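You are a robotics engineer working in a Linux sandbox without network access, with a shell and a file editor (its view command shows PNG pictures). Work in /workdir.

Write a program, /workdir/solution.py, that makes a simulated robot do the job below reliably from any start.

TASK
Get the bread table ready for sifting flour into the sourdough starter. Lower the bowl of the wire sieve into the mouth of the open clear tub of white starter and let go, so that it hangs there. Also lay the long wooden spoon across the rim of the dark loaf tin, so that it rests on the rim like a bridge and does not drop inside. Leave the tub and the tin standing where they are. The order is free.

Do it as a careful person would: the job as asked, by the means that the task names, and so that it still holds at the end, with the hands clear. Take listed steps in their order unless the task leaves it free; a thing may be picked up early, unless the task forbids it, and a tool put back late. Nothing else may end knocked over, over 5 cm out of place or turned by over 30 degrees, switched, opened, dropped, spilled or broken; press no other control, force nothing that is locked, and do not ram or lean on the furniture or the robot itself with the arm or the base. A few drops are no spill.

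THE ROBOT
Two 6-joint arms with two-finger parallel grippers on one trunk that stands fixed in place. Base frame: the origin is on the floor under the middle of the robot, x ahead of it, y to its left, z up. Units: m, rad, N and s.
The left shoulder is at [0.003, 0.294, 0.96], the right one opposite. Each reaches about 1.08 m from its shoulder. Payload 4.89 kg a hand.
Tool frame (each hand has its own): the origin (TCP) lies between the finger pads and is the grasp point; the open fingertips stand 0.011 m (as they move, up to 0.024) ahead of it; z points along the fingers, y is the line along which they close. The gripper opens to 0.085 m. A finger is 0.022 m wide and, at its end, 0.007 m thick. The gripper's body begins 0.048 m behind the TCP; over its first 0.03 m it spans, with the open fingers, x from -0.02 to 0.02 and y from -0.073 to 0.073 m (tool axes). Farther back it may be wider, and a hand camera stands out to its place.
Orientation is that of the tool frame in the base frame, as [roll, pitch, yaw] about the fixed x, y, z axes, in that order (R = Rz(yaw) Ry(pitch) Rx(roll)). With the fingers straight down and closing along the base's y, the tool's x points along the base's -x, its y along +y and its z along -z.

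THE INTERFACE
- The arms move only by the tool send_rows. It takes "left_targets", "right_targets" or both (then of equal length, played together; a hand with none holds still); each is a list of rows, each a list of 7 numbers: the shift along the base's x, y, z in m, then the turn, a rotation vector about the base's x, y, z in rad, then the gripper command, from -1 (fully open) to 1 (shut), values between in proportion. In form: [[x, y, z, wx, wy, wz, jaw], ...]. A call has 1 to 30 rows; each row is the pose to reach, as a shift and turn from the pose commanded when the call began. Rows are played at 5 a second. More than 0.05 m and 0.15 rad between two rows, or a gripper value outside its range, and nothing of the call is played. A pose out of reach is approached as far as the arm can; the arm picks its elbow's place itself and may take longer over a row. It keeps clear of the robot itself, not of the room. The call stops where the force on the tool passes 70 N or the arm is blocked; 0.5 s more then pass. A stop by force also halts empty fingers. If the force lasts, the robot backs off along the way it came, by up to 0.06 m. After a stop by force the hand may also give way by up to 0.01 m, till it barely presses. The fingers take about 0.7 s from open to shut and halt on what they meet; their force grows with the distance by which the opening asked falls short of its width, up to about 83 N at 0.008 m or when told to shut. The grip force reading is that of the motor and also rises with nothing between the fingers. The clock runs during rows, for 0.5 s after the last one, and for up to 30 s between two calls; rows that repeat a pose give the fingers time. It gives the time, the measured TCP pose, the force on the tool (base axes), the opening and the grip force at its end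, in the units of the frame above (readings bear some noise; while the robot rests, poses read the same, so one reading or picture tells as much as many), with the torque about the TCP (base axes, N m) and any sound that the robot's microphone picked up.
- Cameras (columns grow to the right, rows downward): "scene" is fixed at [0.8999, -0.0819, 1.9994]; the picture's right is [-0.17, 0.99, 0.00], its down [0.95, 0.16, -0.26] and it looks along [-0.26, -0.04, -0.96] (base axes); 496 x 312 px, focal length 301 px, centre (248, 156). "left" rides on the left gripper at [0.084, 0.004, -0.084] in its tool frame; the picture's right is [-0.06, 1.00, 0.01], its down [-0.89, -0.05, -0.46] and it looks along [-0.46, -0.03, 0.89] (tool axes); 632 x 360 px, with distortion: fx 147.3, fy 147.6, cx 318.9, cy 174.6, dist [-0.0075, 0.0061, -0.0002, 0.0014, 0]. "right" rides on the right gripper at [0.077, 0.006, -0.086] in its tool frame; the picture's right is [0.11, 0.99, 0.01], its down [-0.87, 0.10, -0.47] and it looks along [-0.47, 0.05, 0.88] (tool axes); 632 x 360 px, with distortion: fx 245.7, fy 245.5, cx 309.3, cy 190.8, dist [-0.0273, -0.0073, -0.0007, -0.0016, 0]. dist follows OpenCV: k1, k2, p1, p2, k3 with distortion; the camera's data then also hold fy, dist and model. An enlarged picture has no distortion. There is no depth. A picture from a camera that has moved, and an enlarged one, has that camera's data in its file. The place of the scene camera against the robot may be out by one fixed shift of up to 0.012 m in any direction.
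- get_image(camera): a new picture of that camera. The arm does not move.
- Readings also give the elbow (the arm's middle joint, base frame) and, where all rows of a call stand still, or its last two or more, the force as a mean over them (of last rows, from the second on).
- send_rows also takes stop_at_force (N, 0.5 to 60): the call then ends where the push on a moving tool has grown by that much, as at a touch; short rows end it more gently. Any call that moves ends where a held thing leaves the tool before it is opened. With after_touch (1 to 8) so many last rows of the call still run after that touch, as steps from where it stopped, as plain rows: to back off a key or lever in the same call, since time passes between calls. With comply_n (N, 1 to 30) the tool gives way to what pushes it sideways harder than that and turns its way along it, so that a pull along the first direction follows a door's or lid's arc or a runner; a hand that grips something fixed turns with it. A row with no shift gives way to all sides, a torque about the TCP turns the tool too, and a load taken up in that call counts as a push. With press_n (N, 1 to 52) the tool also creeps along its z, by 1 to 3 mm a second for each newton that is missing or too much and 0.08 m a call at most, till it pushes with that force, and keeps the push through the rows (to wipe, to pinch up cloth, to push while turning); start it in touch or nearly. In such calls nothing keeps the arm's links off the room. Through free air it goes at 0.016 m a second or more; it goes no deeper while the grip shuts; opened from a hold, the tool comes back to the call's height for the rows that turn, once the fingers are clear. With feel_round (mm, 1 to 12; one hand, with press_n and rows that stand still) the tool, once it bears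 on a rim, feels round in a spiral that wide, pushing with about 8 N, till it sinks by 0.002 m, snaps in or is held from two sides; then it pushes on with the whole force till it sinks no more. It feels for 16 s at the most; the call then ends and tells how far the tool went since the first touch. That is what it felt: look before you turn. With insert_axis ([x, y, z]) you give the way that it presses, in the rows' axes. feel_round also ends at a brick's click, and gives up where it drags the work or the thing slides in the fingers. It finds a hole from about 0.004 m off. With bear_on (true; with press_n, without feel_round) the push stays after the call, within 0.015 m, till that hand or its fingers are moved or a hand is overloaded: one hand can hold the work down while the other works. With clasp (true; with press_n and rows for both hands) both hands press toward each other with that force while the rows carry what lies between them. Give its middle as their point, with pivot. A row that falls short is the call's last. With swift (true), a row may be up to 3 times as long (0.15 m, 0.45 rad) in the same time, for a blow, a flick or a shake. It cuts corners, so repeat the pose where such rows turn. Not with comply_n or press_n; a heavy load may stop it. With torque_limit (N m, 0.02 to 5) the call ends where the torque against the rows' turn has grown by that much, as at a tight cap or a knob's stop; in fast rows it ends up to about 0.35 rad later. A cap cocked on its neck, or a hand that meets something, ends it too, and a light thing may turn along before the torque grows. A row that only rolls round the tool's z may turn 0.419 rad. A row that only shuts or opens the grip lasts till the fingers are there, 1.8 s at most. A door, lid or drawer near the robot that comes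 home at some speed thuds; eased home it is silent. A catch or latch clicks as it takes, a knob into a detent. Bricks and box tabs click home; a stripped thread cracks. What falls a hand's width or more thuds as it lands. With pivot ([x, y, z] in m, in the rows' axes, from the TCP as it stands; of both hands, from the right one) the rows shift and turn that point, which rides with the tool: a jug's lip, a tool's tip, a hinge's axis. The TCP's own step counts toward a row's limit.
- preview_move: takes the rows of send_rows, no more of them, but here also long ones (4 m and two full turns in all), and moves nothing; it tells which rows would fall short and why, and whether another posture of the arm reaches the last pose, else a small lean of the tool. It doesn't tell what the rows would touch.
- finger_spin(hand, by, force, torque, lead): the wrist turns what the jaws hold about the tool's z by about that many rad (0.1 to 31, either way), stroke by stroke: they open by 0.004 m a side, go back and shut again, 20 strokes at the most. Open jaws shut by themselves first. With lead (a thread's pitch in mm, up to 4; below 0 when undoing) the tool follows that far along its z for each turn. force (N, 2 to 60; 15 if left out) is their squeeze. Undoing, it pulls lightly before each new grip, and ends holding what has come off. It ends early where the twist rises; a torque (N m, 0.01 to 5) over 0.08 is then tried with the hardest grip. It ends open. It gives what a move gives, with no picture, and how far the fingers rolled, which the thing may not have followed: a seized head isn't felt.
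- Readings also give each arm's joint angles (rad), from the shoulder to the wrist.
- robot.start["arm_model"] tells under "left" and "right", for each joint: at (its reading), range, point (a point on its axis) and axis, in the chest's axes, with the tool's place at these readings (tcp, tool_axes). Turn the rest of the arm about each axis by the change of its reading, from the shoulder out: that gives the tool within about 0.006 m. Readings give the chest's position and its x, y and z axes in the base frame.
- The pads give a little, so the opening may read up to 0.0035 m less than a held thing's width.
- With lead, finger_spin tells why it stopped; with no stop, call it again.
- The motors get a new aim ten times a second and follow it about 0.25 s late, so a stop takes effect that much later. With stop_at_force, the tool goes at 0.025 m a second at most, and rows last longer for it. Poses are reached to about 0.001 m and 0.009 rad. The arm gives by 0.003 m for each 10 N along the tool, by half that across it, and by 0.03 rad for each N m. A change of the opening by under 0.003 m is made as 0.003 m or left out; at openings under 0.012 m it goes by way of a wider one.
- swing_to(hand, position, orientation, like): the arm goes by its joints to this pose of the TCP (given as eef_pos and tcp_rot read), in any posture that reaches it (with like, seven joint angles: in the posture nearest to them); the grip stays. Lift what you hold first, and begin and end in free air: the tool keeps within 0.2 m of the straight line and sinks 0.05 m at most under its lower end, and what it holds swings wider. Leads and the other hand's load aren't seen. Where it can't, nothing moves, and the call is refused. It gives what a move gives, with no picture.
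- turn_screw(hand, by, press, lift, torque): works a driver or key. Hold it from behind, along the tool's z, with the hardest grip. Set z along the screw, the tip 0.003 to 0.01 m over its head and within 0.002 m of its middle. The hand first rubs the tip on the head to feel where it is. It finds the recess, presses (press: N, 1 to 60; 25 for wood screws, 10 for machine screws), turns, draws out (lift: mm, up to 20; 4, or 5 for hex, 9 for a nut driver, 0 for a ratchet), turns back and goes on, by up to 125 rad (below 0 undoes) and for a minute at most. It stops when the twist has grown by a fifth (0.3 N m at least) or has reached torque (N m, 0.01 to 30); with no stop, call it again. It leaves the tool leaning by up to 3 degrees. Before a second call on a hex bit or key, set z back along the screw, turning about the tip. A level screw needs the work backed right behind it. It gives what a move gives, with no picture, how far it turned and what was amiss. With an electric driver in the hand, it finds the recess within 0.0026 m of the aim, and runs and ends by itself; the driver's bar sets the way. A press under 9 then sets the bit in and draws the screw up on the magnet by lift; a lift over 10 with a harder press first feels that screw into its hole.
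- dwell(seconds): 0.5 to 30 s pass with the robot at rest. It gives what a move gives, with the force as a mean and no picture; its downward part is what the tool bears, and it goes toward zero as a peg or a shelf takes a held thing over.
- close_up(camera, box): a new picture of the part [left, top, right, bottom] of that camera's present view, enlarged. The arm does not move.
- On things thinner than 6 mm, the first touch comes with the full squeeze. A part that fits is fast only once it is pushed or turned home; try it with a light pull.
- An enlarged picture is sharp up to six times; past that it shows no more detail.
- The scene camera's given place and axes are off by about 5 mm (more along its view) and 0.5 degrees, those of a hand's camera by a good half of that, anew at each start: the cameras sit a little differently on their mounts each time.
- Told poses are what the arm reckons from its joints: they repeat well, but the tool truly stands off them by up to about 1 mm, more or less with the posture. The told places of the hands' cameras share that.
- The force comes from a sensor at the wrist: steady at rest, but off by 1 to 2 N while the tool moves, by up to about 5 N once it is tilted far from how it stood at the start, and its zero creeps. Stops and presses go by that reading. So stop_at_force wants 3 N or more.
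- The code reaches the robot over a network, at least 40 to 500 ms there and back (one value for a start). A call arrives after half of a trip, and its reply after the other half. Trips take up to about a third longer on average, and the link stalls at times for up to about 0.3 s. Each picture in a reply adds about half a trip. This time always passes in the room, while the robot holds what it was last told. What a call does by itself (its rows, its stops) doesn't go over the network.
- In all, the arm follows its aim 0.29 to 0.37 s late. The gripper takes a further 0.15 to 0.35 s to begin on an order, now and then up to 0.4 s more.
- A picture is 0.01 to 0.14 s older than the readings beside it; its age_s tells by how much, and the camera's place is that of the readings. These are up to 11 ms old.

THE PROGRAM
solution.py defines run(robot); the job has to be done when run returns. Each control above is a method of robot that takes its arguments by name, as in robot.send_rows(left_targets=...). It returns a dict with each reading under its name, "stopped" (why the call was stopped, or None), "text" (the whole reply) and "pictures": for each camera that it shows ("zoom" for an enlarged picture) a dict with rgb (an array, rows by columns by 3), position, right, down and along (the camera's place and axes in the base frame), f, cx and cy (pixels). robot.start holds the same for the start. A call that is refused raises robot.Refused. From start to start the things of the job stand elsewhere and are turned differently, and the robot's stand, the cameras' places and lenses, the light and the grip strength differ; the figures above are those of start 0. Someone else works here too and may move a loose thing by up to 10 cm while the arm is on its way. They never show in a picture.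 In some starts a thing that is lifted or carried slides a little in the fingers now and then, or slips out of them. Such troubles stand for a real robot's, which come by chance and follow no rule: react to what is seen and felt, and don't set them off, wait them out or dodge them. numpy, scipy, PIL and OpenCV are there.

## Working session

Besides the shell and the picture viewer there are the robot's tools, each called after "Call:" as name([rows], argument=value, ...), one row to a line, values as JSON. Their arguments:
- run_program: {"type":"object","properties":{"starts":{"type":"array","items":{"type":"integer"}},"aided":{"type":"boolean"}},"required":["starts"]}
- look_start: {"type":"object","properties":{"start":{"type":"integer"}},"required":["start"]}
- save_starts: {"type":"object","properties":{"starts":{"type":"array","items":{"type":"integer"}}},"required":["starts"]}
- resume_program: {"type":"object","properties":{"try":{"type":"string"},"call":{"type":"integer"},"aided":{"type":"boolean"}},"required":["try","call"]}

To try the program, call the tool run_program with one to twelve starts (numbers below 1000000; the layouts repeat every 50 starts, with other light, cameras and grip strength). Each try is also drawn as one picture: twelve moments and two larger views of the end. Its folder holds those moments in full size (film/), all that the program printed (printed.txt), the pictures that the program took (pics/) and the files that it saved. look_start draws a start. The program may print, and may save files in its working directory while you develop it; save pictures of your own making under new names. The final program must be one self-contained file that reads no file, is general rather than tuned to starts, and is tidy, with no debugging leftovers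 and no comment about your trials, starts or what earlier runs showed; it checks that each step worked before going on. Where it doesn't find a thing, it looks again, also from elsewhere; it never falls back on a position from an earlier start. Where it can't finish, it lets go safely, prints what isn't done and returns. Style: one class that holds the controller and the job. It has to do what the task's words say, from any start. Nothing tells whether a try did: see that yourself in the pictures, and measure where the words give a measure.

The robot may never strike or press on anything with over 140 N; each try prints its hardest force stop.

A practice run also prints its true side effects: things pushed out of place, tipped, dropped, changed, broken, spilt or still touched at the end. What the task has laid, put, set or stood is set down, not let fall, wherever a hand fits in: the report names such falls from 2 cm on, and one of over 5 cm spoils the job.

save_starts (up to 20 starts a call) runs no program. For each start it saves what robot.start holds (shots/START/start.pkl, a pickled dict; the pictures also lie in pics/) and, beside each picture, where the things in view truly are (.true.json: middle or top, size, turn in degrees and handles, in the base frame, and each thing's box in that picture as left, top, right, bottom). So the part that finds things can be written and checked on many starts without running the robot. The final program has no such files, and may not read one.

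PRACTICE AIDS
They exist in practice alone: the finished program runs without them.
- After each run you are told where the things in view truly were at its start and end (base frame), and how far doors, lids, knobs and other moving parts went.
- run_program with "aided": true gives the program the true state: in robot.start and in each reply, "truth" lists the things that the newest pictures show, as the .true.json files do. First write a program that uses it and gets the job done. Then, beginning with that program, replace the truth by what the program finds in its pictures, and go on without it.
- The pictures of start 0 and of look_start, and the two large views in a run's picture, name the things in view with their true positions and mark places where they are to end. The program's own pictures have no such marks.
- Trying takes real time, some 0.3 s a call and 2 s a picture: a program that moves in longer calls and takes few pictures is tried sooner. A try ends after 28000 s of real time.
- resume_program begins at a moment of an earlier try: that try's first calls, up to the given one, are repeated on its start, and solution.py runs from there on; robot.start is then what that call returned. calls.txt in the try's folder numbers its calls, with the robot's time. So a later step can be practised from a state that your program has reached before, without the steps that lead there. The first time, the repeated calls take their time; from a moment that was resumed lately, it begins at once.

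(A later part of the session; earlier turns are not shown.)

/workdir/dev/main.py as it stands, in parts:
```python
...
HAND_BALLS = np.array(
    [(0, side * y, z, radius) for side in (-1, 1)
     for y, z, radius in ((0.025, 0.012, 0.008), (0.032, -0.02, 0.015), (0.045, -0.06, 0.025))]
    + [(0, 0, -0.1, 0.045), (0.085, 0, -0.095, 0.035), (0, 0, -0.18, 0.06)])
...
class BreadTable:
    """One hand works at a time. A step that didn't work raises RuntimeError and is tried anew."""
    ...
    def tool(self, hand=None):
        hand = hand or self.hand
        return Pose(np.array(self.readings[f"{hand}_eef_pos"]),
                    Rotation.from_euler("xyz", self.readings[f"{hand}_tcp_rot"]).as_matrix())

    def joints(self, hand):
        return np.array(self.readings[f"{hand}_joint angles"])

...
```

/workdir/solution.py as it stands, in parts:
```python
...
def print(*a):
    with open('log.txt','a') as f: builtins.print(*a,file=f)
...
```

```bash
cd /workdir && cat runs/023_start172/log.txt | cut -c1-220 | head -60; cat dev/stats.py | head -50; cat dev/debug.py
```

```text
[11] survey table 0.820 err 2 sieve 8 tub 17 spoon 10 tin 7 (5s)
[15] measure right tub share 0.95 p [ 0.62  -0.35   1.004] rpy [  0   0 -56] size 0.92 ERR [0 2 1] 0% (0s)
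[19] measure right sieve share 0.99 p [ 0.601 -0.05   0.897] rpy [  -1    6 -141] size 0.92 ERR [-1  1  1] 0% (0s)
[19] plan right along[0.118] side[0] lean[0] seat[0.    4.712] (0s)
[23] grip 0.054 -> 0.054 0.1 (0s)
[24] glance right sieve share 0.39 p [ 0.605 -0.031  0.896] rpy [  -1    8 -151] size 0.92 ERR [ -7 -26  51] 0% (0s)
[25] grip 0.054 -> 0.0543 0.0 (0s)
[32] measure right sieve share 0.98 p [ 0.602 -0.011  0.904] rpy [  -3   21 -146] size 0.92 ERR [-9 -6 59] 0% (1s)
[32] plan right along[0.118] side[3.142] lean[0] seat[0.    4.712] (0s)
[35] grip 0.054 -> 0.054 0.1 (0s)
[36] glance right sieve share 0.96 p [ 0.6   -0.011  0.904] rpy [  -4   21 -146] size 0.92 ERR [-11  -6  59] 0% (0s)
[38] feel False short -0 F [0.4, 1.0, -0.1] (0s)
[39] glance right sieve share 0.99 p [ 0.6   -0.013  0.908] rpy [  -4   23 -147] size 0.92 ERR [-11  -8  63] 0% (0s)
[40] grip 0 -> 0.0243 84.5 (0s)
[42] glance right sieve share 0.95 p [ 0.598 -0.014  0.986] rpy [  -4   22 -147] size 0.92 ERR [-13 -10  59] 0% (0s)
[42] route right 87 [6, 10, 1] top 0.270
[46] glance right sieve share 0.93 p [ 0.618 -0.348  1.156] rpy [   0    0 -146] size 0.92 ERR [ 0  4 25] 0% (0s)
[47] glance right tub share 0.85 p [ 0.62  -0.351  1.004] rpy [  0   0 -56] size 0.92 ERR [0 1 1] 0% (0s)
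[50] feel True short 38 F [0.2, -0.2, -0.5] (0s)
[51] grip 0.054 -> 0.054 0.1 (0s)
[57] measure right sieve share 0.97 p [ 0.622 -0.352  1.008] rpy [   0    0 -146] size 0.93 ERR [ 2  2 13] 0% (0s)
[62] measure left tin share 1.00 p [ 0.787 -0.099  0.892] rpy [   0    0 -141] size 1.02 ERR [2 0 3] 0% (0s)
[67] measure left spoon share 0.98 p [0.451 0.08  0.825] rpy [   0    0 -146] size 1.03 ERR [4 0 0] 1% (0s)
[67] plan left along[0.042] side[3.142] lean[0] seat[ 0.    -1.571] (1s)
[71] grip 0.043 -> 0.0432 0.0 (0s)
[72] glance left spoon share 1.00 p [0.45  0.082 0.825] rpy [   0    1 -146] size 1.03 ERR [3 2 0] 1% (0s)
[74] feel True short 12 F [0.2, -0.1, 1.4] (0s)
[76] glance left spoon share 1.00 p [0.449 0.082 0.826] rpy [   0    1 -146] size 1.03 ERR [2 2 1] 1% (0s)
[77] grip 0 -> 0.0108 85.1 (0s)
[79] glance left spoon share 1.00 p [0.449 0.081 0.907] rpy [   0    1 -146] size 1.03 ERR [2 1 2] 1% (0s)
[79] route left 45 [3, 12, 1] top 0.155
[83] glance left spoon share 1.00 p [ 0.787 -0.099  0.962] rpy [  0   1 128] size 1.03 ERR [ 2 -3  1] 1% (0s)
[84] glance left tin share 0.85 p [ 0.787 -0.1    0.891] rpy [   0    0 -141] size 1.02 ERR [ 2 -1  2] 0% (0s)
[86] feel True short 27 F [-0.1, -0.2, 1.0] (0s)
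[87] grip 0.043 -> 0.0432 0.1 (0s)
[93] measure left spoon share 0.95 p [ 0.789 -0.101  0.897] rpy [  0   1 128] size 1.03 ERR [ 4 -3  2] 1% (0s)
[95] glance scene sieve share 0.97 p [ 0.627 -0.352  1.021] rpy [   0    0 -147] size 0.93 ERR [ 7  2 26] 0% (0s)
[96] glance scene spoon share 0.95 p [ 0.793 -0.101  0.902] rpy [  0   1 128] size 1.03 ERR [ 8 -3  7] 1% (0s)
Done: the sieve hanging in the starter tub.
Done: the spoon lying across the loaf tin.
END calls 96 clock 137.1 cpu 9
import sys,glob,re,numpy as np,collections
np.set_printoptions(linewidth=200,suppress=True)
S=collections.defaultdict(list); odd=[]
for pat in sys.argv[1:]:
  for f in sorted(glob.glob(f'runs/{pat}*/log.txt')):
    st=f.split('/')[1].replace('_start',':'); phase='pre'
    for l in open(f):
        m=re.match(r'\[(\d+)\] (measure|glance) (\w+) (\w+) share ([\d.]+).*rpy \[(.*?)\](?:.*ERR \[(.*?)\] (-?\d+)%)?',l)
        if ' plan ' in l: phase='pick'
        if 'grip 0 ->' in l: phase='held'
        if phase=='held' and re.search(r'grip 0\.0',l): phase='post'
        if m and m[2]=='measure' and m[4]=='tin': phase='pre'
        if m: S[(m[4],m[2],'scene' if m[3]=='scene' else 'hand',phase)].append((float(m[5]),st+'/'+m[1],np.array((m[7] or '0 0 0').split(),float)))
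        m=re.match(r'\[(\d+)\] feel (\w+) short (-?\d+)',l)
        if m and phase=='held' and not 15<int(m[3])<45: odd.append(f'{st}/{m[1]} feel {m[2]} {m[3]}')
        m=re.match(r'\[(\d+)\] route.*top ([\d.]+)',l)
        if m and float(m[2])<.15: odd.append(f'{st}/{m[1]} low {m[2]}')
for k in sorted(S):
    v=sorted(S[k],key=lambda x:x[0]); E=np.array([x[2] for x in v]); w=np.hypot(E[:,0],E[:,1])
    print(*k,len(v),'med',v[len(v)//2][0],'low',[(x[0],x[1]) for x in v[:3]],'maxxy',round(w.max()),v[w.argmax()][1],'z',E[:,2].min(),E[:,2].max())
print(odd)


# ---- dev only
import builtins, time, traceback
cv2.setNumThreads(1)
np.set_printoptions(linewidth=200,suppress=True)
def print(*a):
    with open('log.txt','a') as f: builtins.print(*a,file=f)
NAMES={'sieve':'sieve','tub':'starter tub','spoon':'wooden spoon','tin':'loaf tin'}
TRUTH={}; CALLS=[0]; HOOKS=[]
class Spy:
    def __init__(s,r): s.r=r; s.start=r.start; s.Refused=r.Refused; TRUTH.update({t['name']:t for t in r.start.get('truth',[])})
    def __getattr__(s,n):
        def f(**k):
            CALLS[0]+=1; r=getattr(s.r,n)(**k); TRUTH.update({t['name']:t for t in r.get('truth') or []})
            if r.get('stopped') and 'stop_at_force' not in k: print(f'[{CALLS[0]}] stopped',r['stopped'])
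            if any(w in r.get('text','').lower() for w in ('sound','thud','heard')): print(f'[{CALLS[0]}] sound',[l for l in r['text'].splitlines() if any(w in l.lower() for w in ('sound','thud','heard'))])
            return r
        return f
def true_pose(name):
    t=TRUTH[NAMES[name]]; R=level(np.radians(t['yaw'])); c=np.array(t['centre']); lo,hi=t['foot_top_z']
    if name=='sieve':
        k=t['size'][0]/.358; return Pose(np.r_[c[:2],lo+.085*k]-.064*k*R[:,0],R,k)
    if name=='tub': return Pose(np.r_[c[:2],hi],R,t['size'][0]/.215)
    if name=='tin': return Pose(np.r_[c[:2],hi],R,t['size'][0]/.248)
    k=t['size'][0]/.296; return Pose(np.r_[c[:2],c[2]-.001],R,k)
def show(name,m):
    e=Rotation.from_matrix(m.pose.R).as_euler('xyz',degrees=True).round().astype(int)
    o=f'{name} share {m.share:.2f} p {m.pose.p.round(3)} rpy {e} size {m.pose.size:.2f}'
    if NAMES[name] in TRUTH:
        T=true_pose(name); o+=f' ERR {(1000*(m.pose.p-T.p)).round().astype(int)} {100*(m.pose.size/T.size-1):.0f}%'
    return o
def wrap(n,fmt):
    old=getattr(BreadTable,n)
    def f(self,*a,**k):
        t=time.process_time(); r=old(self,*a,**k); print(f'[{CALLS[0]}] {n}',fmt(self,r,*a,**k),f'({time.process_time()-t:.0f}s)'); return r
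    setattr(BreadTable,n,f)
wrap('measure',lambda s,r,name,*a:s.hand+' '+show(name,r))
wrap('glance',lambda s,r,cam,name,*a:cam+' '+show(name,r))
wrap('plan',lambda s,r,job:' '.join(str(x) if isinstance(x,str) else x[0]+str(np.round(x[1:],3)) for x in r[-1]))
wrap('feel',lambda s,r,goal:f'{r} short {1000*(s.tool().p-goal.p)[2]:.0f} F {s.readings[s.hand+"_force"]}')
wrap('grip',lambda s,r,o:f'{o} -> {s.readings[s.hand+"_width"]} {s.readings[s.hand+"_grip_force"]}')
wrap('survey',lambda s,r:f'table {s.table:.3f} '+(f'err {1000*(s.table-TRUTH["loaf tin"]["foot_top_z"][0]):.0f} '+' '.join(f'{n} {1000*distance(p,true_pose(n)):.0f}' for n,p in s.things.items()) if TRUTH else ''))
import pickle
_find=find
def find(views,name,guess,radii,pinch=None):
    m=_find(views,name,guess,radii,pinch); radii=(radii,pinch); v=views[0]
    im=np.clip(np.exp(v.log)-15,0,255).astype(np.uint8)[...,::-1].copy(); im[v.free==0,1]=90
    for u in project(v,placed(m.pose,OUTLINES[name].points))[0]:
        if np.abs(u).max()<5000: cv2.circle(im,(int(round(u[0])),int(round(u[1]))),1,(255,0,0),-1)
    cv2.imwrite(f'find{CALLS[0]:03d}.jpg',im)
    pickle.dump(([tuple(v._replace(log=np.round(np.exp(v.log)-15).astype(np.uint8))) for v in views],name,tuple(guess),radii,tuple(true_pose(name)) if NAMES[name] in TRUTH else None),open(f'find{CALLS[0]:03d}.pkl','wb'))
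    return m
_plan=BreadTable.plan
def plan(self,job):
    d={k:v for k,v in self.__dict__.items() if k not in('robot','setbacks','things','first_tools','first_views')}
    for k in ('things','first_tools','first_views'): d[k]={n:tuple(p) for n,p in getattr(self,k).items()}
    d['readings']={k:v for k,v in d['readings'].items() if k!='pictures'}; d['first_views']={'scene':d['first_views']['scene']}
    pickle.dump((d,JOBS.index(job)),open(f'plan{CALLS[0]:03d}.pkl','wb')); return _plan(self,job)
BreadTable.plan=plan
_route=BreadTable.route
def route(self,hand,joints,start,goal,balls,poles,ahead=False):
    r=_route(self,hand,joints,start,goal,balls,poles,ahead)
    if not ahead and r:
        top=max(min(placed_balls(l[-1],balls)@[0,0,1,-1]) for l in [[start]]+r)-self.table
        if top<.2 or len(balls)>20: print(f'[{CALLS[0]}] route',hand,len(balls),[len(l) for l in r],f'top {top:.3f}')
    return r
BreadTable.route=route
def run(robot):
    t=time.process_time()
    try: b=BreadTable(Spy(robot)); b.run()
    except Exception: print(traceback.format_exc()); raise
    print('END calls',CALLS[0],'clock',b.readings['clock'],'cpu',round(time.process_time()-t))
    builtins.print(''.join(l for l in open('log.txt') if not l.startswith('[')).replace('\n',' | '))
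```

View /workdir/runs/023_start172/film.png

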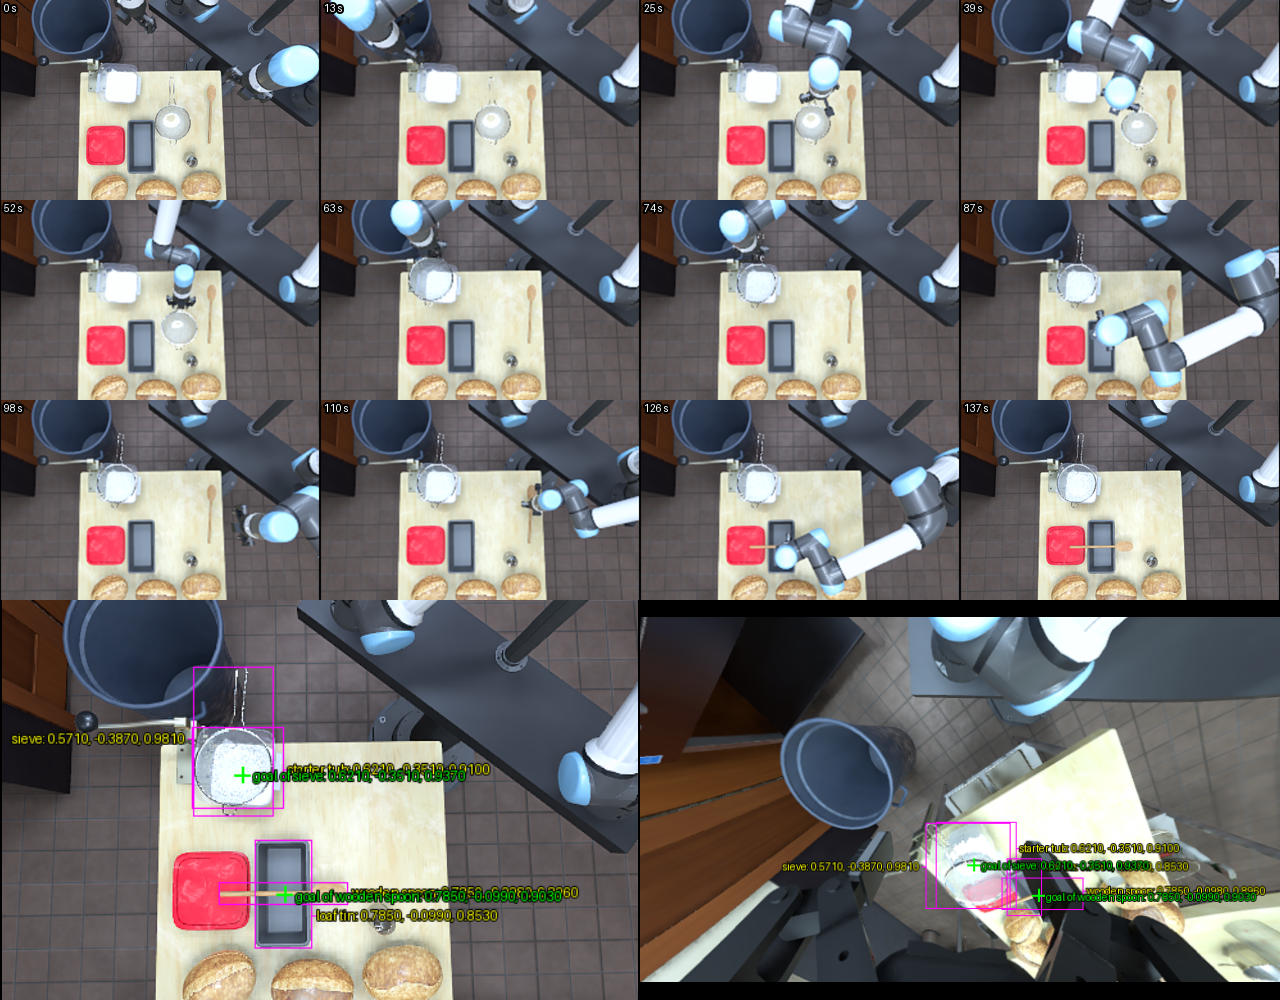

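```bash
cd /workdir && cp dev/main.py solution.py && python - <<'E'
import ast,re
src=open('solution.py').read(); t=ast.parse(src)
print('lines',src.count('\n'),'longest',max(map(len,src.splitlines())))
names=[n.name for n in ast.walk(t) if isinstance(n,(ast.FunctionDef,ast.ClassDef))]
names+=[a.asname or a.name for n in ast.walk(t) if isinstance(n,(ast.Import,ast.ImportFrom)) for a in n.names]
names+=[x.id for n in t.body if isinstance(n,ast.Assign) for tg in n.targets for x in ast.walk(tg) if isinstance(x,ast.Name)]
print('used once:',[n for n in set(names) if len(re.findall(r'\b'+n+r'\b',src))<2])
print('suspect:',re.findall(r'truth|open\(|pickle|imwrite|debug|TODO|sleep',src))
E
md5sum solution.py
```

```text
lines 952 longest 120
used once: ['__init__']
suspect: []
bc6a4083927bd4a57d4224f59f57437c  solution.py
```

Call:
run_program(starts=[40,41,42,43,44,45,46,47,48,49], aided=false)

```text
start 40: the program ran to its end; ended at 173 s after 109 calls; force stops 0; side effects: none; picture: runs/025_start40/film.png
truly, at the start (base frame, m): sieve middle [0.524, 0.032, 0.973], turned -129.0 degrees; starter tub middle [0.677, -0.218, 1.027], turned 142.0 degrees; wooden spoon middle [0.424, 0.237, 0.932], turned 58.0 degrees; loaf tin middle [0.777, 0.075, 0.961], turned -129.0 degrees
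truly, at the end (base frame, m): sieve middle [0.635, -0.271, 1.106], turned -127.0 degrees; starter tub middle [0.677, -0.218, 1.027], turned 142.0 degrees; wooden spoon middle [0.776, 0.076, 1.005], turned 141.0 degrees; loaf tin middle [0.777, 0.075, 0.961], turned -129.0 degrees
truly, parts that move: can opener crank turns from 0 (shut) to 360 (open) degrees: 0 at the start, 0 to 0 on the way, 0 at the end; can opener post slides from 0 (shut) to 213 (open) mm: -0 at the start, -0 to -0 on the way, -0 at the end
Done: the sieve hanging in the starter tub.
Done: the spoon lying across the loaf tin.

start 41: the program ran to its end; ended at 131 s after 86 calls; force stops 0; side effects: none; picture: runs/025_start41/film.png
truly, at the start (base frame, m): sieve middle [0.477, -0.036, 0.841], turned -135.0 degrees; starter tub middle [0.558, -0.227, 0.889], turned 40.0 degrees; wooden spoon middle [0.376, 0.127, 0.805], turned 45.0 degrees; loaf tin middle [0.701, -0.023, 0.829], turned -135.0 degrees
truly, at the end (base frame, m): sieve middle [0.51, -0.267, 0.957], turned -139.0 degrees; starter tub middle [0.558, -0.227, 0.889], turned 40.0 degrees; wooden spoon middle [0.702, -0.024, 0.866], turned -45.0 degrees; loaf tin middle [0.701, -0.023, 0.829], turned -135.0 degrees
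truly, parts that move: can opener crank turns from 0 (shut) to 360 (open) degrees: 0 at the start, 0 to 0 on the way, 0 at the end; can opener post slides from 0 (shut) to 187 (open) mm: -0 at the start, -0 to -0 on the way, -0 at the end
Done: the sieve hanging in the starter tub.
Done: the spoon lying across the loaf tin.

start 42: the program ran to its end; ended at 154 s after 89 calls; force stops 0; side effects: none; picture: runs/025_start42/film.png
truly, at the start (base frame, m): sieve middle [0.512, 0.038, 0.942], turned -130.0 degrees; starter tub middle [0.64, -0.242, 0.994], turned 135.0 degrees; wooden spoon middle [0.39, 0.133, 0.902], turned 52.0 degrees; loaf tin middle [0.796, -0.048, 0.93], turned -132.0 degrees; sugar pourer middle [0.601, 0.308, 0.961], turned 29.0 degrees
truly, at the end (base frame, m): sieve middle [0.686, -0.29, 1.07], turned -45.0 degrees; starter tub middle [0.64, -0.242, 0.994], turned 135.0 degrees; wooden spoon middle [0.796, -0.048, 0.974], turned 138.0 degrees; loaf tin middle [0.796, -0.048, 0.93], turned -132.0 degrees
truly, parts that move: can opener crank turns from 0 (shut) to 360 (open) degrees: 0 at the start, 0 to 0 on the way, 0 at the end; can opener post slides from 0 (shut) to 206 (open) mm: -0 at the start, -0 to -0 on the way, -0 at the end
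Done: the sieve hanging in the starter tub.
Done: the spoon lying across the loaf tin.

start 43: the program ran to its end; ended at 139 s after 87 calls; force stops 0; side effects: none; picture: runs/025_start43/film.png
truly, at the start (base frame, m): sieve middle [0.604, -0.087, 0.929], turned -138.0 degrees; starter tub middle [0.712, -0.389, 0.982], turned 130.0 degrees; wooden spoon middle [0.472, -0.021, 0.889], turned 38.0 degrees; loaf tin middle [0.852, -0.085, 0.915], turned -138.0 degrees; lid middle [0.643, 0.23, 0.984], turned 64.0 degrees
truly, at the end (base frame, m): sieve middle [0.663, -0.433, 1.058], turned -141.0 degrees; starter tub middle [0.712, -0.389, 0.982], turned 130.0 degrees; wooden spoon middle [0.852, -0.086, 0.956], turned 132.0 degrees; loaf tin middle [0.852, -0.085, 0.915], turned -138.0 degrees
truly, parts that move: can opener crank turns from 0 (shut) to 360 (open) degrees: 0 at the start, 0 to 0 on the way, 0 at the end; can opener post slides from 0 (shut) to 206 (open) mm: -0 at the start, -0 to -0 on the way, -0 at the end
Done: the sieve hanging in the starter tub.
Done: the spoon lying across the loaf tin.

start 44: the program ran to its end; ended at 140 s after 84 calls; force stops 0; side effects: none; picture: runs/025_start44/film.png
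truly, at the start (base frame, m): sieve middle [0.561, -0.033, 0.854], turned -135.0 degrees; starter tub middle [0.62, -0.268, 0.902], turned -57.0 degrees; wooden spoon middle [0.46, 0.18, 0.818], turned 39.0 degrees; loaf tin middle [0.789, -0.021, 0.843], turned -135.0 degrees
truly, at the end (base frame, m): sieve middle [0.57, -0.301, 0.972], turned -147.0 degrees; starter tub middle [0.62, -0.268, 0.902], turned -57.0 degrees; wooden spoon middle [0.787, -0.017, 0.882], turned 134.0 degrees; loaf tin middle [0.789, -0.021, 0.843], turned -135.0 degrees
truly, parts that move: can opener crank turns from 0 (shut) to 360 (open) degrees: 0 at the start, 0 to 0 on the way, 0 at the end; can opener post slides from 0 (shut) to 189 (open) mm: -0 at the start, -0 to -0 on the way, -0 at the end
Done: the sieve hanging in the starter tub.
Done: the spoon lying across the loaf tin.

start 45: the program ran to its end; ended at 160 s after 109 calls; force stops 0; side effects: none; picture: runs/025_start45/film.png
truly, at the start (base frame, m): sieve middle [0.529, -0.028, 0.874], turned -132.0 degrees; starter tub middle [0.655, -0.258, 0.922], turned 139.0 degrees; wooden spoon middle [0.362, 0.057, 0.837], turned 33.0 degrees; loaf tin middle [0.757, -0.001, 0.862], turned -132.0 degrees; bag of sugar middle [0.641, 0.212, 0.9], turned -100.0 degrees; can opener crank middle [0.803, -0.536, 0.959], turned to 0.0 degrees (shut 0.0, open 360.0)
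truly, at the end (base frame, m): sieve middle [0.614, -0.305, 0.993], turned -130.0 degrees; starter tub middle [0.655, -0.258, 0.922], turned 139.0 degrees; wooden spoon middle [0.757, -0.004, 0.901], turned -42.0 degrees; loaf tin middle [0.757, -0.001, 0.862], turned -132.0 degrees
truly, parts that move: can opener crank turns from 0 (shut) to 360 (open) degrees: 0 at the start, 0 to 0 on the way, 0 at the end; can opener post slides from 0 (shut) to 191 (open) mm: -0 at the start, -0 to -0 on the way, -0 at the end
Done: the sieve hanging in the starter tub.
Done: the spoon lying across the loaf tin.

start 46: the program ran to its end; ended at 187 s after 109 calls; force stops 0; side effects: none; picture: runs/025_start46/film.png
truly, at the start (base frame, m): sieve middle [0.515, -0.037, 0.848], turned -136.0 degrees; starter tub middle [0.621, -0.273, 0.896], turned 135.0 degrees; wooden spoon middle [0.388, 0.067, 0.812], turned 37.0 degrees; loaf tin middle [0.742, -0.029, 0.837], turned -136.0 degrees
truly, at the end (base frame, m): sieve middle [0.576, -0.315, 0.966], turned -135.0 degrees; starter tub middle [0.621, -0.273, 0.896], turned 135.0 degrees; wooden spoon middle [0.743, -0.03, 0.876], turned -46.0 degrees; loaf tin middle [0.742, -0.029, 0.837], turned -136.0 degrees
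truly, parts that move: can opener crank turns from 0 (shut) to 360 (open) degrees: 0 at the start, 0 to 0 on the way, 0 at the end; can opener post slides from 0 (shut) to 189 (open) mm: -0 at the start, -0 to -0 on the way, -0 at the end
Done: the sieve hanging in the starter tub.
Done: the spoon lying across the loaf tin.

start 47: the program ran to its end; ended at 339 s after 137 calls; force stops 0; side effects: none; picture: runs/025_start47/film.png
truly, at the start (base frame, m): sieve middle [0.792, 0.04, 0.863], turned 176.0 degrees; starter tub middle [0.704, -0.195, 0.911], turned -4.0 degrees; wooden spoon middle [0.813, 0.215, 0.826], turned 1.0 degrees; loaf tin middle [0.951, -0.123, 0.851], turned 176.0 degrees; can opener crank middle [0.528, -0.447, 0.947], turned to 0.0 degrees (shut 0.0, open 360.0); can opener post middle [0.539, -0.331, 0.79], slid to -0.0 (shut 0.0, open 0.189)
truly, at the end (base frame, m): sieve middle [0.642, -0.191, 0.98], turned 176.0 degrees; starter tub middle [0.704, -0.195, 0.911], turned -4.0 degrees; wooden spoon middle [0.95, -0.129, 0.891], turned 72.0 degrees; loaf tin middle [0.951, -0.123, 0.851], turned 176.0 degrees; can opener crank middle [0.528, -0.447, 0.947], turned to 0.0 degrees (shut 0.0, open 360.0)
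truly, parts that move: can opener crank turns from 0 (shut) to 360 (open) degrees: 0 at the start, 0 to 0 on the way, 0 at the end; can opener post slides from 0 (shut) to 189 (open) mm: -0 at the start, -0 to -0 on the way, -0 at the end
Done: the sieve hanging in the starter tub.
Done: the spoon lying across the loaf tin.

start 48: the program ran to its end; ended at 131 s after 88 calls; force stops 0; side effects: none; picture: runs/025_start48/film.png
truly, at the start (base frame, m): sieve middle [0.555, -0.022, 0.963], turned -131.0 degrees; starter tub middle [0.699, -0.273, 1.017], turned 140.0 degrees; wooden spoon middle [0.501, 0.143, 0.923], turned -124.0 degrees; loaf tin middle [0.806, 0.012, 0.95], turned -131.0 degrees
truly, at the end (base frame, m): sieve middle [0.654, -0.328, 1.094], turned -130.0 degrees; starter tub middle [0.699, -0.273, 1.017], turned 140.0 degrees; wooden spoon middle [0.808, 0.01, 0.993], turned -41.0 degrees; loaf tin middle [0.806, 0.012, 0.95], turned -131.0 degrees
truly, parts that move: can opener crank turns from 0 (shut) to 360 (open) degrees: 0 at the start, 0 to 0 on the way, 0 at the end; can opener post slides from 0 (shut) to 210 (open) mm: -0 at the start, -0 to -0 on the way, -0 at the end
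Done: the sieve hanging in the starter tub.
Done: the spoon lying across the loaf tin.

start 49: the program ran to its end; ended at 117 s after 78 calls; force stops 0; side effects: none; picture: runs/025_start49/film.png
truly, at the start (base frame, m): sieve middle [0.605, 0.035, 0.882], turned -178.0 degrees; starter tub middle [0.531, -0.236, 0.931], turned -106.0 degrees; wooden spoon middle [0.665, 0.236, 0.845], turned -1.0 degrees; loaf tin middle [0.783, -0.113, 0.871], turned -178.0 degrees
truly, at the end (base frame, m): sieve middle [0.47, -0.22, 1.002], turned 164.0 degrees; starter tub middle [0.531, -0.236, 0.931], turned -106.0 degrees; wooden spoon middle [0.783, -0.111, 0.912], turned 92.0 degrees; loaf tin middle [0.783, -0.113, 0.871], turned -178.0 degrees; bag of sugar middle [0.869, 0.121, 0.909], turned 27.0 degrees; red tub lid middle [0.826, -0.343, 0.845], turned 92.0 degrees; dusted sourdough loaf middle [1.057, -0.075, 0.88]; pale sourdough loaf middle [1.043, -0.304, 0.883]; golden sourdough loaf middle [1.015, 0.144, 0.88]; can opener crank middle [0.424, -0.52, 0.968], turned to 0.0 degrees (shut 0.0, open 360.0); sugar pourer middle [0.652, -0.428, 0.906], turned 95.0 degrees
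truly, parts that move: can opener crank turns from 0 (shut) to 360 (open) degrees: 0 at the start, 0 to 0 on the way, 0 at the end; can opener post slides from 0 (shut) to 193 (open) mm: -0 at the start, -0 to -0 on the way, -0 at the end
Setback: the left hand finds no free way
Setback: the left hand finds no free way
Setback: the left hand finds no free way
Setback: the left hand finds no free way
Setback: the left hand finds no free way
Setback: the left hand finds no free way
Stopped: the left hand finds no free way
Done: the sieve hanging in the starter tub.
NOT done: the spoon lying across the loaf tin.
```

View /workdir/runs/025_start49/film.png

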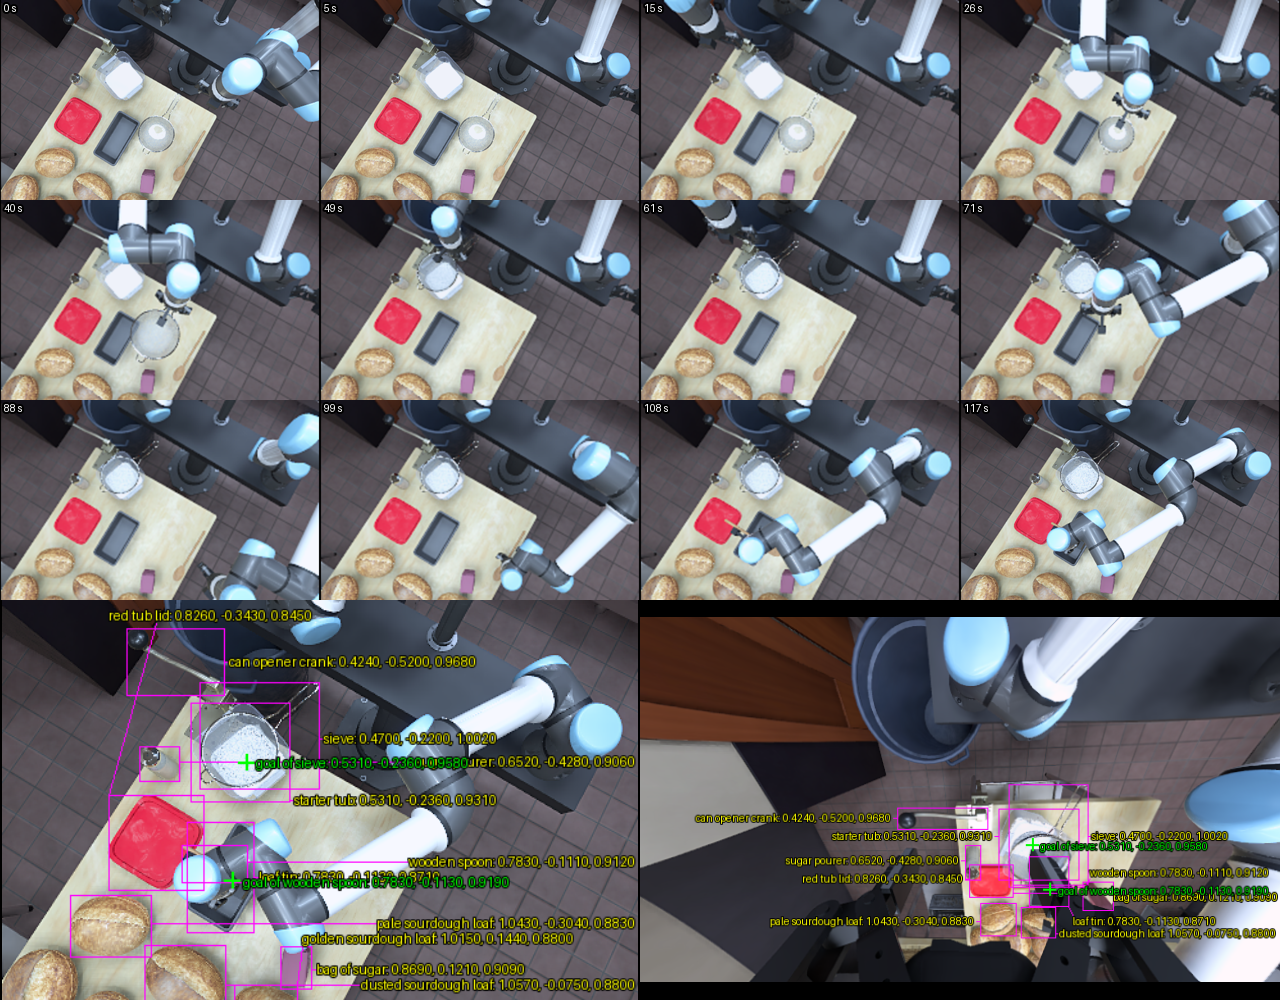

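View /workdir/runs/025_start47/film.png

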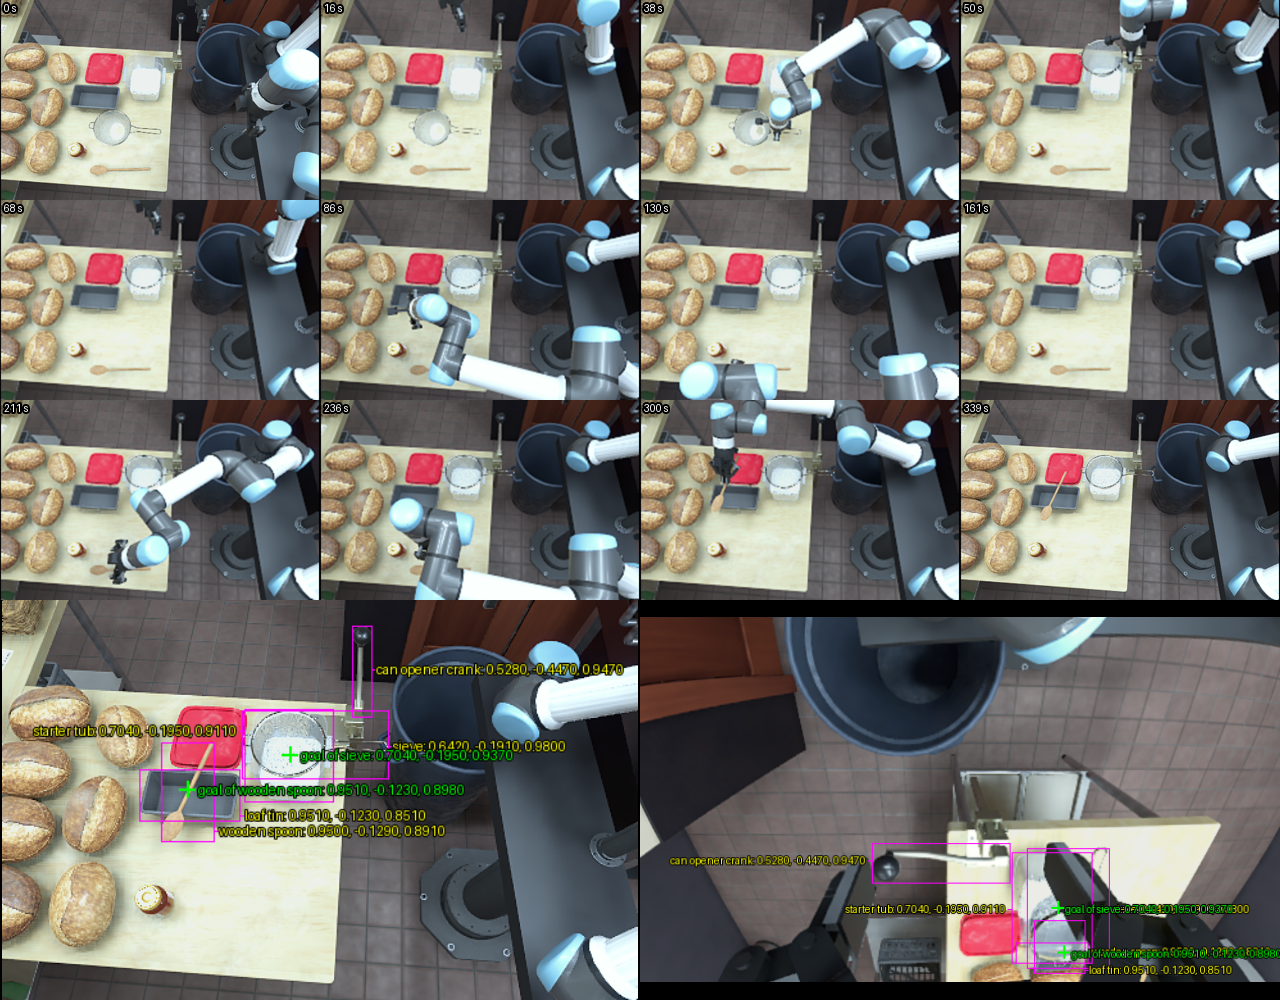

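```bash
cd /workdir && ls runs/025_start49 runs/025_start49/pics | head -80; tail -22 runs/025_start49/calls.txt | cut -c1-260
```

```text
runs/025_start49:
calls.txt
film
film.png
pics
printed.txt
solution.py

runs/025_start49/pics:
000_left.json
000_left.png
000_right.json
000_right.png
000_scene.json
000_scene.png
004_scene.json
004_scene.png
005_left.json
005_left.png
006_right.json
006_right.png
007_zoom.json
007_zoom.png
008_zoom.json
008_zoom.png
009_zoom.json
009_zoom.png
010_zoom.json
010_zoom.png
011_zoom.json
011_zoom.png
012_zoom.json
012_zoom.png
015_zoom.json
015_zoom.png
017_zoom.json
017_zoom.png
019_zoom.json
019_zoom.png
022_zoom.json
022_zoom.png
027_zoom.json
027_zoom.png
031_zoom.json
031_zoom.png
034_zoom.json
034_zoom.png
039_zoom.json
039_zoom.png
040_zoom.json
040_zoom.png
051_zoom.json
051_zoom.png
053_zoom.json
053_zoom.png
058_zoom.json
058_zoom.png
060_zoom.json
060_zoom.png
066_zoom.json
066_zoom.png
068_zoom.json
068_zoom.png
075_zoom.json
075_zoom.png
080_zoom.json
080_zoom.png
083_zoom.json
083_zoom.png
088_zoom.json
088_zoom.png
089_zoom.json
089_zoom.png
57 85.0 s close_up
58 88.4 s send_rows
59 89.9 s send_rows
60 91.8 s send_rows
61 93.9 s send_rows
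62 94.0 s close_up
63 95.0 s send_rows
64 98.3 s send_rows
65 99.2 s send_rows
66 99.3 s close_up
67 101.0 s send_rows
68 102.3 s send_rows
69 102.4 s close_up
70 104.2 s send_rows
71 107.5 s send_rows
72 108.5 s send_rows
73 108.6 s close_up
74 108.9 s close_up
75 110.2 s send_rows
76 114.2 s send_rows
77 115.6 s send_rows
78 116.7 s send_rows
```

```bash
cd /workdir && cp solution.py dev/final_v1.py && python - <<'E'
s=open('dev/debug.py').read()
if 'travel_fail' not in s:
    s=s.replace("def run(robot):\n    t=time","""_travel=BreadTable.travel
def dump(self,name,extra):
    d={k:v for k,v in self.__dict__.items() if k not in('robot','setbacks','things','first_tools','first_views')}
    for k in ('things','first_tools','first_views'): d[k]={n:tuple(p) for n,p in getattr(self,k).items()}
    d['readings']={k:v for k,v in d['readings'].items() if k!='pictures'}
    pickle.dump((d,extra),open(f'{name}{CALLS[0]:03d}.pkl','wb'))
def travel(self,goal,balls=HAND_BALLS):
    try: return _travel(self,goal,balls)
    except RuntimeError as e:
        print(f'[{CALLS[0]}] travel_fail',e,self.hand,self.joints(self.hand).round(2),self.tool().p.round(3),goal.p.round(3)); dump(self,'travel',(tuple(goal),balls)); raise
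BreadTable.travel=travel
_view_from=BreadTable.view_from
def view_from(self,hands,point,away):
    t=time.process_time()
    try: r=_view_from(self,hands,point,away)
    except RuntimeError as e:
        print(f'[{CALLS[0]}] view_fail',e,f'({time.process_time()-t:.0f}s)'); dump(self,'view',(hands,point,away)); raise
    if time.process_time()-t>1.5: print(f'[{CALLS[0]}] view_from slow ({time.process_time()-t:.0f}s)')
    return r
BreadTable.view_from=view_from
def run(robot):
    t=time""")
    open('dev/debug.py','w').write(s)
E
cat dev/main.py dev/debug.py > solution.py; cat dev/u11.py; cat dev/ed.py
```

```text
from replay import *
import io_
for r in sorted(glob.glob('runs/01[367]*')):
    P=sorted(glob.glob(f'{r}/plan*.pkl'))
    b,job=lp(P[0])
    v=make_view(io_.load(sorted(glob.glob(r+'/pics/*scene.png'))[1]))
    c=clutter_mask(v,b.things,b.table); o=[]
    for f in P:
        b,job=lp(f); b.clutter=c
        try: m=b.plan(job)[-1]; o.append(m[0][0]+' '+' '.join(str(np.round(x[1:],2)) for x in m[1:]))
        except RuntimeError as e: o.append(str(e))
    print(r[5:],' | '.join(o))
class Ed:
    def __init__(s,f='dev/main.py'): s.f=f; s.t=open(f).read()
    def rep(s,a,b):
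        assert s.t.count(a)==1,(s.t.count(a),a); s.t=s.t.replace(a,b)
    def between(s,a,b,new):
        assert s.t.count(a)==1,(s.t.count(a),a); i=s.t.index(a); j=s.t.index(b,i+1); s.t=s.t[:i]+new+s.t[j:]
    def save(s): open(s.f,'w').write(s.t)
```

Call:
run_program(starts=[47,49,97,99,147,149], aided=true)

```text
start 47: the program ran to its end; ended at 271 s after 116 calls; force stops 0; side effects: none; picture: runs/026_start47/film.png
truly, at the start (base frame, m): sieve middle [0.792, 0.04, 0.863], turned 176.0 degrees; starter tub middle [0.704, -0.195, 0.911], turned -4.0 degrees; wooden spoon middle [0.813, 0.215, 0.826], turned 1.0 degrees; loaf tin middle [0.951, -0.123, 0.851], turned 176.0 degrees; can opener crank middle [0.528, -0.447, 0.947], turned to 0.0 degrees (shut 0.0, open 360.0); can opener post middle [0.539, -0.331, 0.79], slid to -0.0 (shut 0.0, open 0.189)
truly, at the end (base frame, m): sieve middle [0.641, -0.191, 0.98], turned 177.0 degrees; starter tub middle [0.704, -0.195, 0.911], turned -4.0 degrees; wooden spoon middle [0.951, -0.129, 0.89], turned 72.0 degrees; loaf tin middle [0.951, -0.123, 0.851], turned 176.0 degrees; can opener crank middle [0.528, -0.447, 0.947], turned to 0.0 degrees (shut 0.0, open 360.0)
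truly, parts that move: can opener crank turns from 0 (shut) to 360 (open) degrees: 0 at the start, 0 to 0 on the way, 0 at the end; can opener post slides from 0 (shut) to 189 (open) mm: -0 at the start, -0 to -0 on the way, -0 at the end
Done: the sieve hanging in the starter tub. | Done: the spoon lying across the loaf tin. | END calls 116 clock 270.3 cpu 71 |

start 49: the program ran to its end; ended at 119 s after 78 calls; force stops 0; side effects: none; picture: runs/026_start49/film.png
truly, at the start (base frame, m): sieve middle [0.605, 0.035, 0.882], turned -178.0 degrees; starter tub middle [0.531, -0.236, 0.931], turned -106.0 degrees; wooden spoon middle [0.665, 0.236, 0.845], turned -1.0 degrees; loaf tin middle [0.783, -0.113, 0.871], turned -178.0 degrees
truly, at the end (base frame, m): sieve middle [0.47, -0.221, 1.002], turned 164.0 degrees; starter tub middle [0.531, -0.236, 0.931], turned -106.0 degrees; wooden spoon middle [0.78, -0.11, 0.911], turned 92.0 degrees; loaf tin middle [0.783, -0.113, 0.871], turned -178.0 degrees; bag of sugar middle [0.869, 0.121, 0.909], turned 27.0 degrees; red tub lid middle [0.826, -0.343, 0.845], turned 92.0 degrees; dusted sourdough loaf middle [1.057, -0.075, 0.88]; golden sourdough loaf middle [1.015, 0.144, 0.88]; pale sourdough loaf middle [1.043, -0.304, 0.883]; can opener crank middle [0.424, -0.52, 0.968], turned to 0.0 degrees (shut 0.0, open 360.0); sugar pourer middle [0.652, -0.428, 0.906], turned 95.0 degrees
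truly, parts that move: can opener crank turns from 0 (shut) to 360 (open) degrees: 0 at the start, 0 to 0 on the way, 0 at the end; can opener post slides from 0 (shut) to 193 (open) mm: -0 at the start, -0 to -0 on the way, -0 at the end
Setback: the left hand finds no free way | Setback: the left hand finds no free way | Setback: the left hand finds no free way | Setback: the left hand finds no free way | Setback: the left hand finds no free way | Setback: the left hand finds no free way | Stopped: the left hand finds no free way | Done: the sieve hanging in the starter tub. | NOT done: the spoon lying across the loaf tin. | END calls 78 clock 118.5 cpu 21 |

start 97: the program ran to its end; ended at 333 s after 215 calls; force stops 1, the hardest at 70 N; side effects: tub was pushed out of place; tub hangs over the edge; picture: runs/026_start97/film.png
truly, at the start (base frame, m): sieve middle [0.792, 0.04, 0.863], turned 176.0 degrees; starter tub middle [0.704, -0.195, 0.911], turned -4.0 degrees; wooden spoon middle [0.813, 0.215, 0.826], turned 1.0 degrees; loaf tin middle [0.951, -0.123, 0.851], turned 176.0 degrees; can opener crank middle [0.528, -0.447, 0.947], turned to 0.0 degrees (shut 0.0, open 360.0)
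truly, at the end (base frame, m): sieve middle [0.797, 0.025, 0.863], turned -157.0 degrees; starter tub middle [0.611, -0.2, 0.911], turned 48.0 degrees; wooden spoon middle [0.813, 0.215, 0.826], turned 1.0 degrees; loaf tin middle [0.951, -0.123, 0.851], turned 176.0 degrees; can opener crank middle [0.528, -0.447, 0.947], turned to 0.0 degrees (shut 0.0, open 360.0)
truly, parts that move: can opener crank turns from 0 (shut) to 360 (open) degrees: 0 at the start, 0 to 0 on the way, 0 at the end; can opener post slides from 0 (shut) to 189 (open) mm: -0 at the start, -0 to -0 on the way, -0 at the end
The tub is nowhere to be seen. | The tin is nowhere to be seen. | The tub is nowhere to be seen. | The tin is nowhere to be seen. | NOT done: the sieve hanging in the starter tub. | NOT done: the spoon lying across the loaf tin. | END calls 215 clock 332.8 cpu 33 |

start 99: the program ran to its end; ended at 419 s after 166 calls; force stops 0; side effects: none; picture: runs/026_start99/film.png
truly, at the start (base frame, m): sieve middle [0.605, 0.035, 0.882], turned -178.0 degrees; starter tub middle [0.531, -0.236, 0.931], turned -106.0 degrees; wooden spoon middle [0.665, 0.236, 0.845], turned -1.0 degrees; loaf tin middle [0.783, -0.113, 0.871], turned -178.0 degrees; can opener crank middle [0.424, -0.52, 0.968], turned to 0.0 degrees (shut 0.0, open 360.0)
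truly, at the end (base frame, m): sieve middle [0.605, 0.035, 0.882], turned -178.0 degrees; starter tub middle [0.531, -0.236, 0.931], turned -106.0 degrees; wooden spoon middle [0.761, -0.127, 0.912], turned 83.0 degrees; loaf tin middle [0.761, -0.127, 0.871], turned 173.0 degrees; can opener crank middle [0.424, -0.52, 0.968], turned to 0.0 degrees (shut 0.0, open 360.0)
truly, parts that move: can opener crank turns from 0 (shut) to 360 (open) degrees: 0 at the start, 0 to 0 on the way, 0 at the end; can opener post slides from 0 (shut) to 193 (open) mm: -0 at the start, -0 to -0 on the way, -0 at the end
Setback: the fingers missed the sieve's handle | Setback: the fingers missed the sieve's handle | Setback: no hand can take the sieve to the tub | Setback: no hand can take the sieve to the tub | Setback: no hand can take the sieve to the tub | Setback: no hand can take the sieve to the tub | Setback: no hand can take the sieve to the tub | Setback: no hand can take the sieve to the tub | NOT done: the sieve hanging in the starter tub. | Done: the spoon lying across the loaf tin. | END calls 166 clock 419.1 cpu 163 |

start 147: the program ran to its end; ended at 432 s after 157 calls; force stops 0; side effects: none; picture: runs/026_start147/film.png
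truly, at the start (base frame, m): sieve middle [0.792, 0.04, 0.863], turned 176.0 degrees; starter tub middle [0.704, -0.195, 0.911], turned -4.0 degrees; wooden spoon middle [0.813, 0.215, 0.826], turned 1.0 degrees; loaf tin middle [0.951, -0.123, 0.851], turned 176.0 degrees; can opener crank middle [0.528, -0.447, 0.947], turned to 0.0 degrees (shut 0.0, open 360.0); can opener post middle [0.539, -0.331, 0.79], slid to -0.0 (shut 0.0, open 0.189)
truly, at the end (base frame, m): sieve middle [0.7, -0.257, 0.98], turned -94.0 degrees; starter tub middle [0.704, -0.195, 0.911], turned -4.0 degrees; wooden spoon middle [0.952, -0.119, 0.89], turned 74.0 degrees; loaf tin middle [0.951, -0.123, 0.851], turned 176.0 degrees; can opener crank middle [0.528, -0.447, 0.947], turned to 0.0 degrees (shut 0.0, open 360.0)
truly, parts that move: can opener crank turns from 0 (shut) to 360 (open) degrees: 0 at the start, 0 to 0 on the way, 0 at the end; can opener post slides from 0 (shut) to 189 (open) mm: -0 at the start, -0 to -0 on the way, -0 at the end
Done: the sieve hanging in the starter tub. | Done: the spoon lying across the loaf tin. | END calls 157 clock 431.5 cpu 145 |

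start 149: the program ran to its end; ended at 184 s after 104 calls; force stops 0; side effects: none; picture: runs/026_start149/film.png
truly, at the start (base frame, m): sieve middle [0.605, 0.035, 0.882], turned -178.0 degrees; starter tub middle [0.531, -0.236, 0.931], turned -106.0 degrees; wooden spoon middle [0.665, 0.236, 0.845], turned -1.0 degrees; loaf tin middle [0.783, -0.113, 0.871], turned -178.0 degrees; can opener crank middle [0.424, -0.52, 0.968], turned to 0.0 degrees (shut 0.0, open 360.0)
truly, at the end (base frame, m): sieve middle [0.47, -0.218, 1.002], turned 164.0 degrees; starter tub middle [0.531, -0.236, 0.931], turned -106.0 degrees; wooden spoon middle [0.782, -0.114, 0.912], turned 92.0 degrees; loaf tin middle [0.783, -0.113, 0.871], turned -178.0 degrees; can opener crank middle [0.424, -0.52, 0.968], turned to 0.0 degrees (shut 0.0, open 360.0)
truly, parts that move: can opener crank turns from 0 (shut) to 360 (open) degrees: 0 at the start, 0 to 0 on the way, 0 at the end; can opener post slides from 0 (shut) to 193 (open) mm: -0 at the start, -0 to -0 on the way, -0 at the end
Setback: the left hand fell short of its goal | Done: the sieve hanging in the starter tub. | Done: the spoon lying across the loaf tin. | END calls 104 clock 183.5 cpu 17 |
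```

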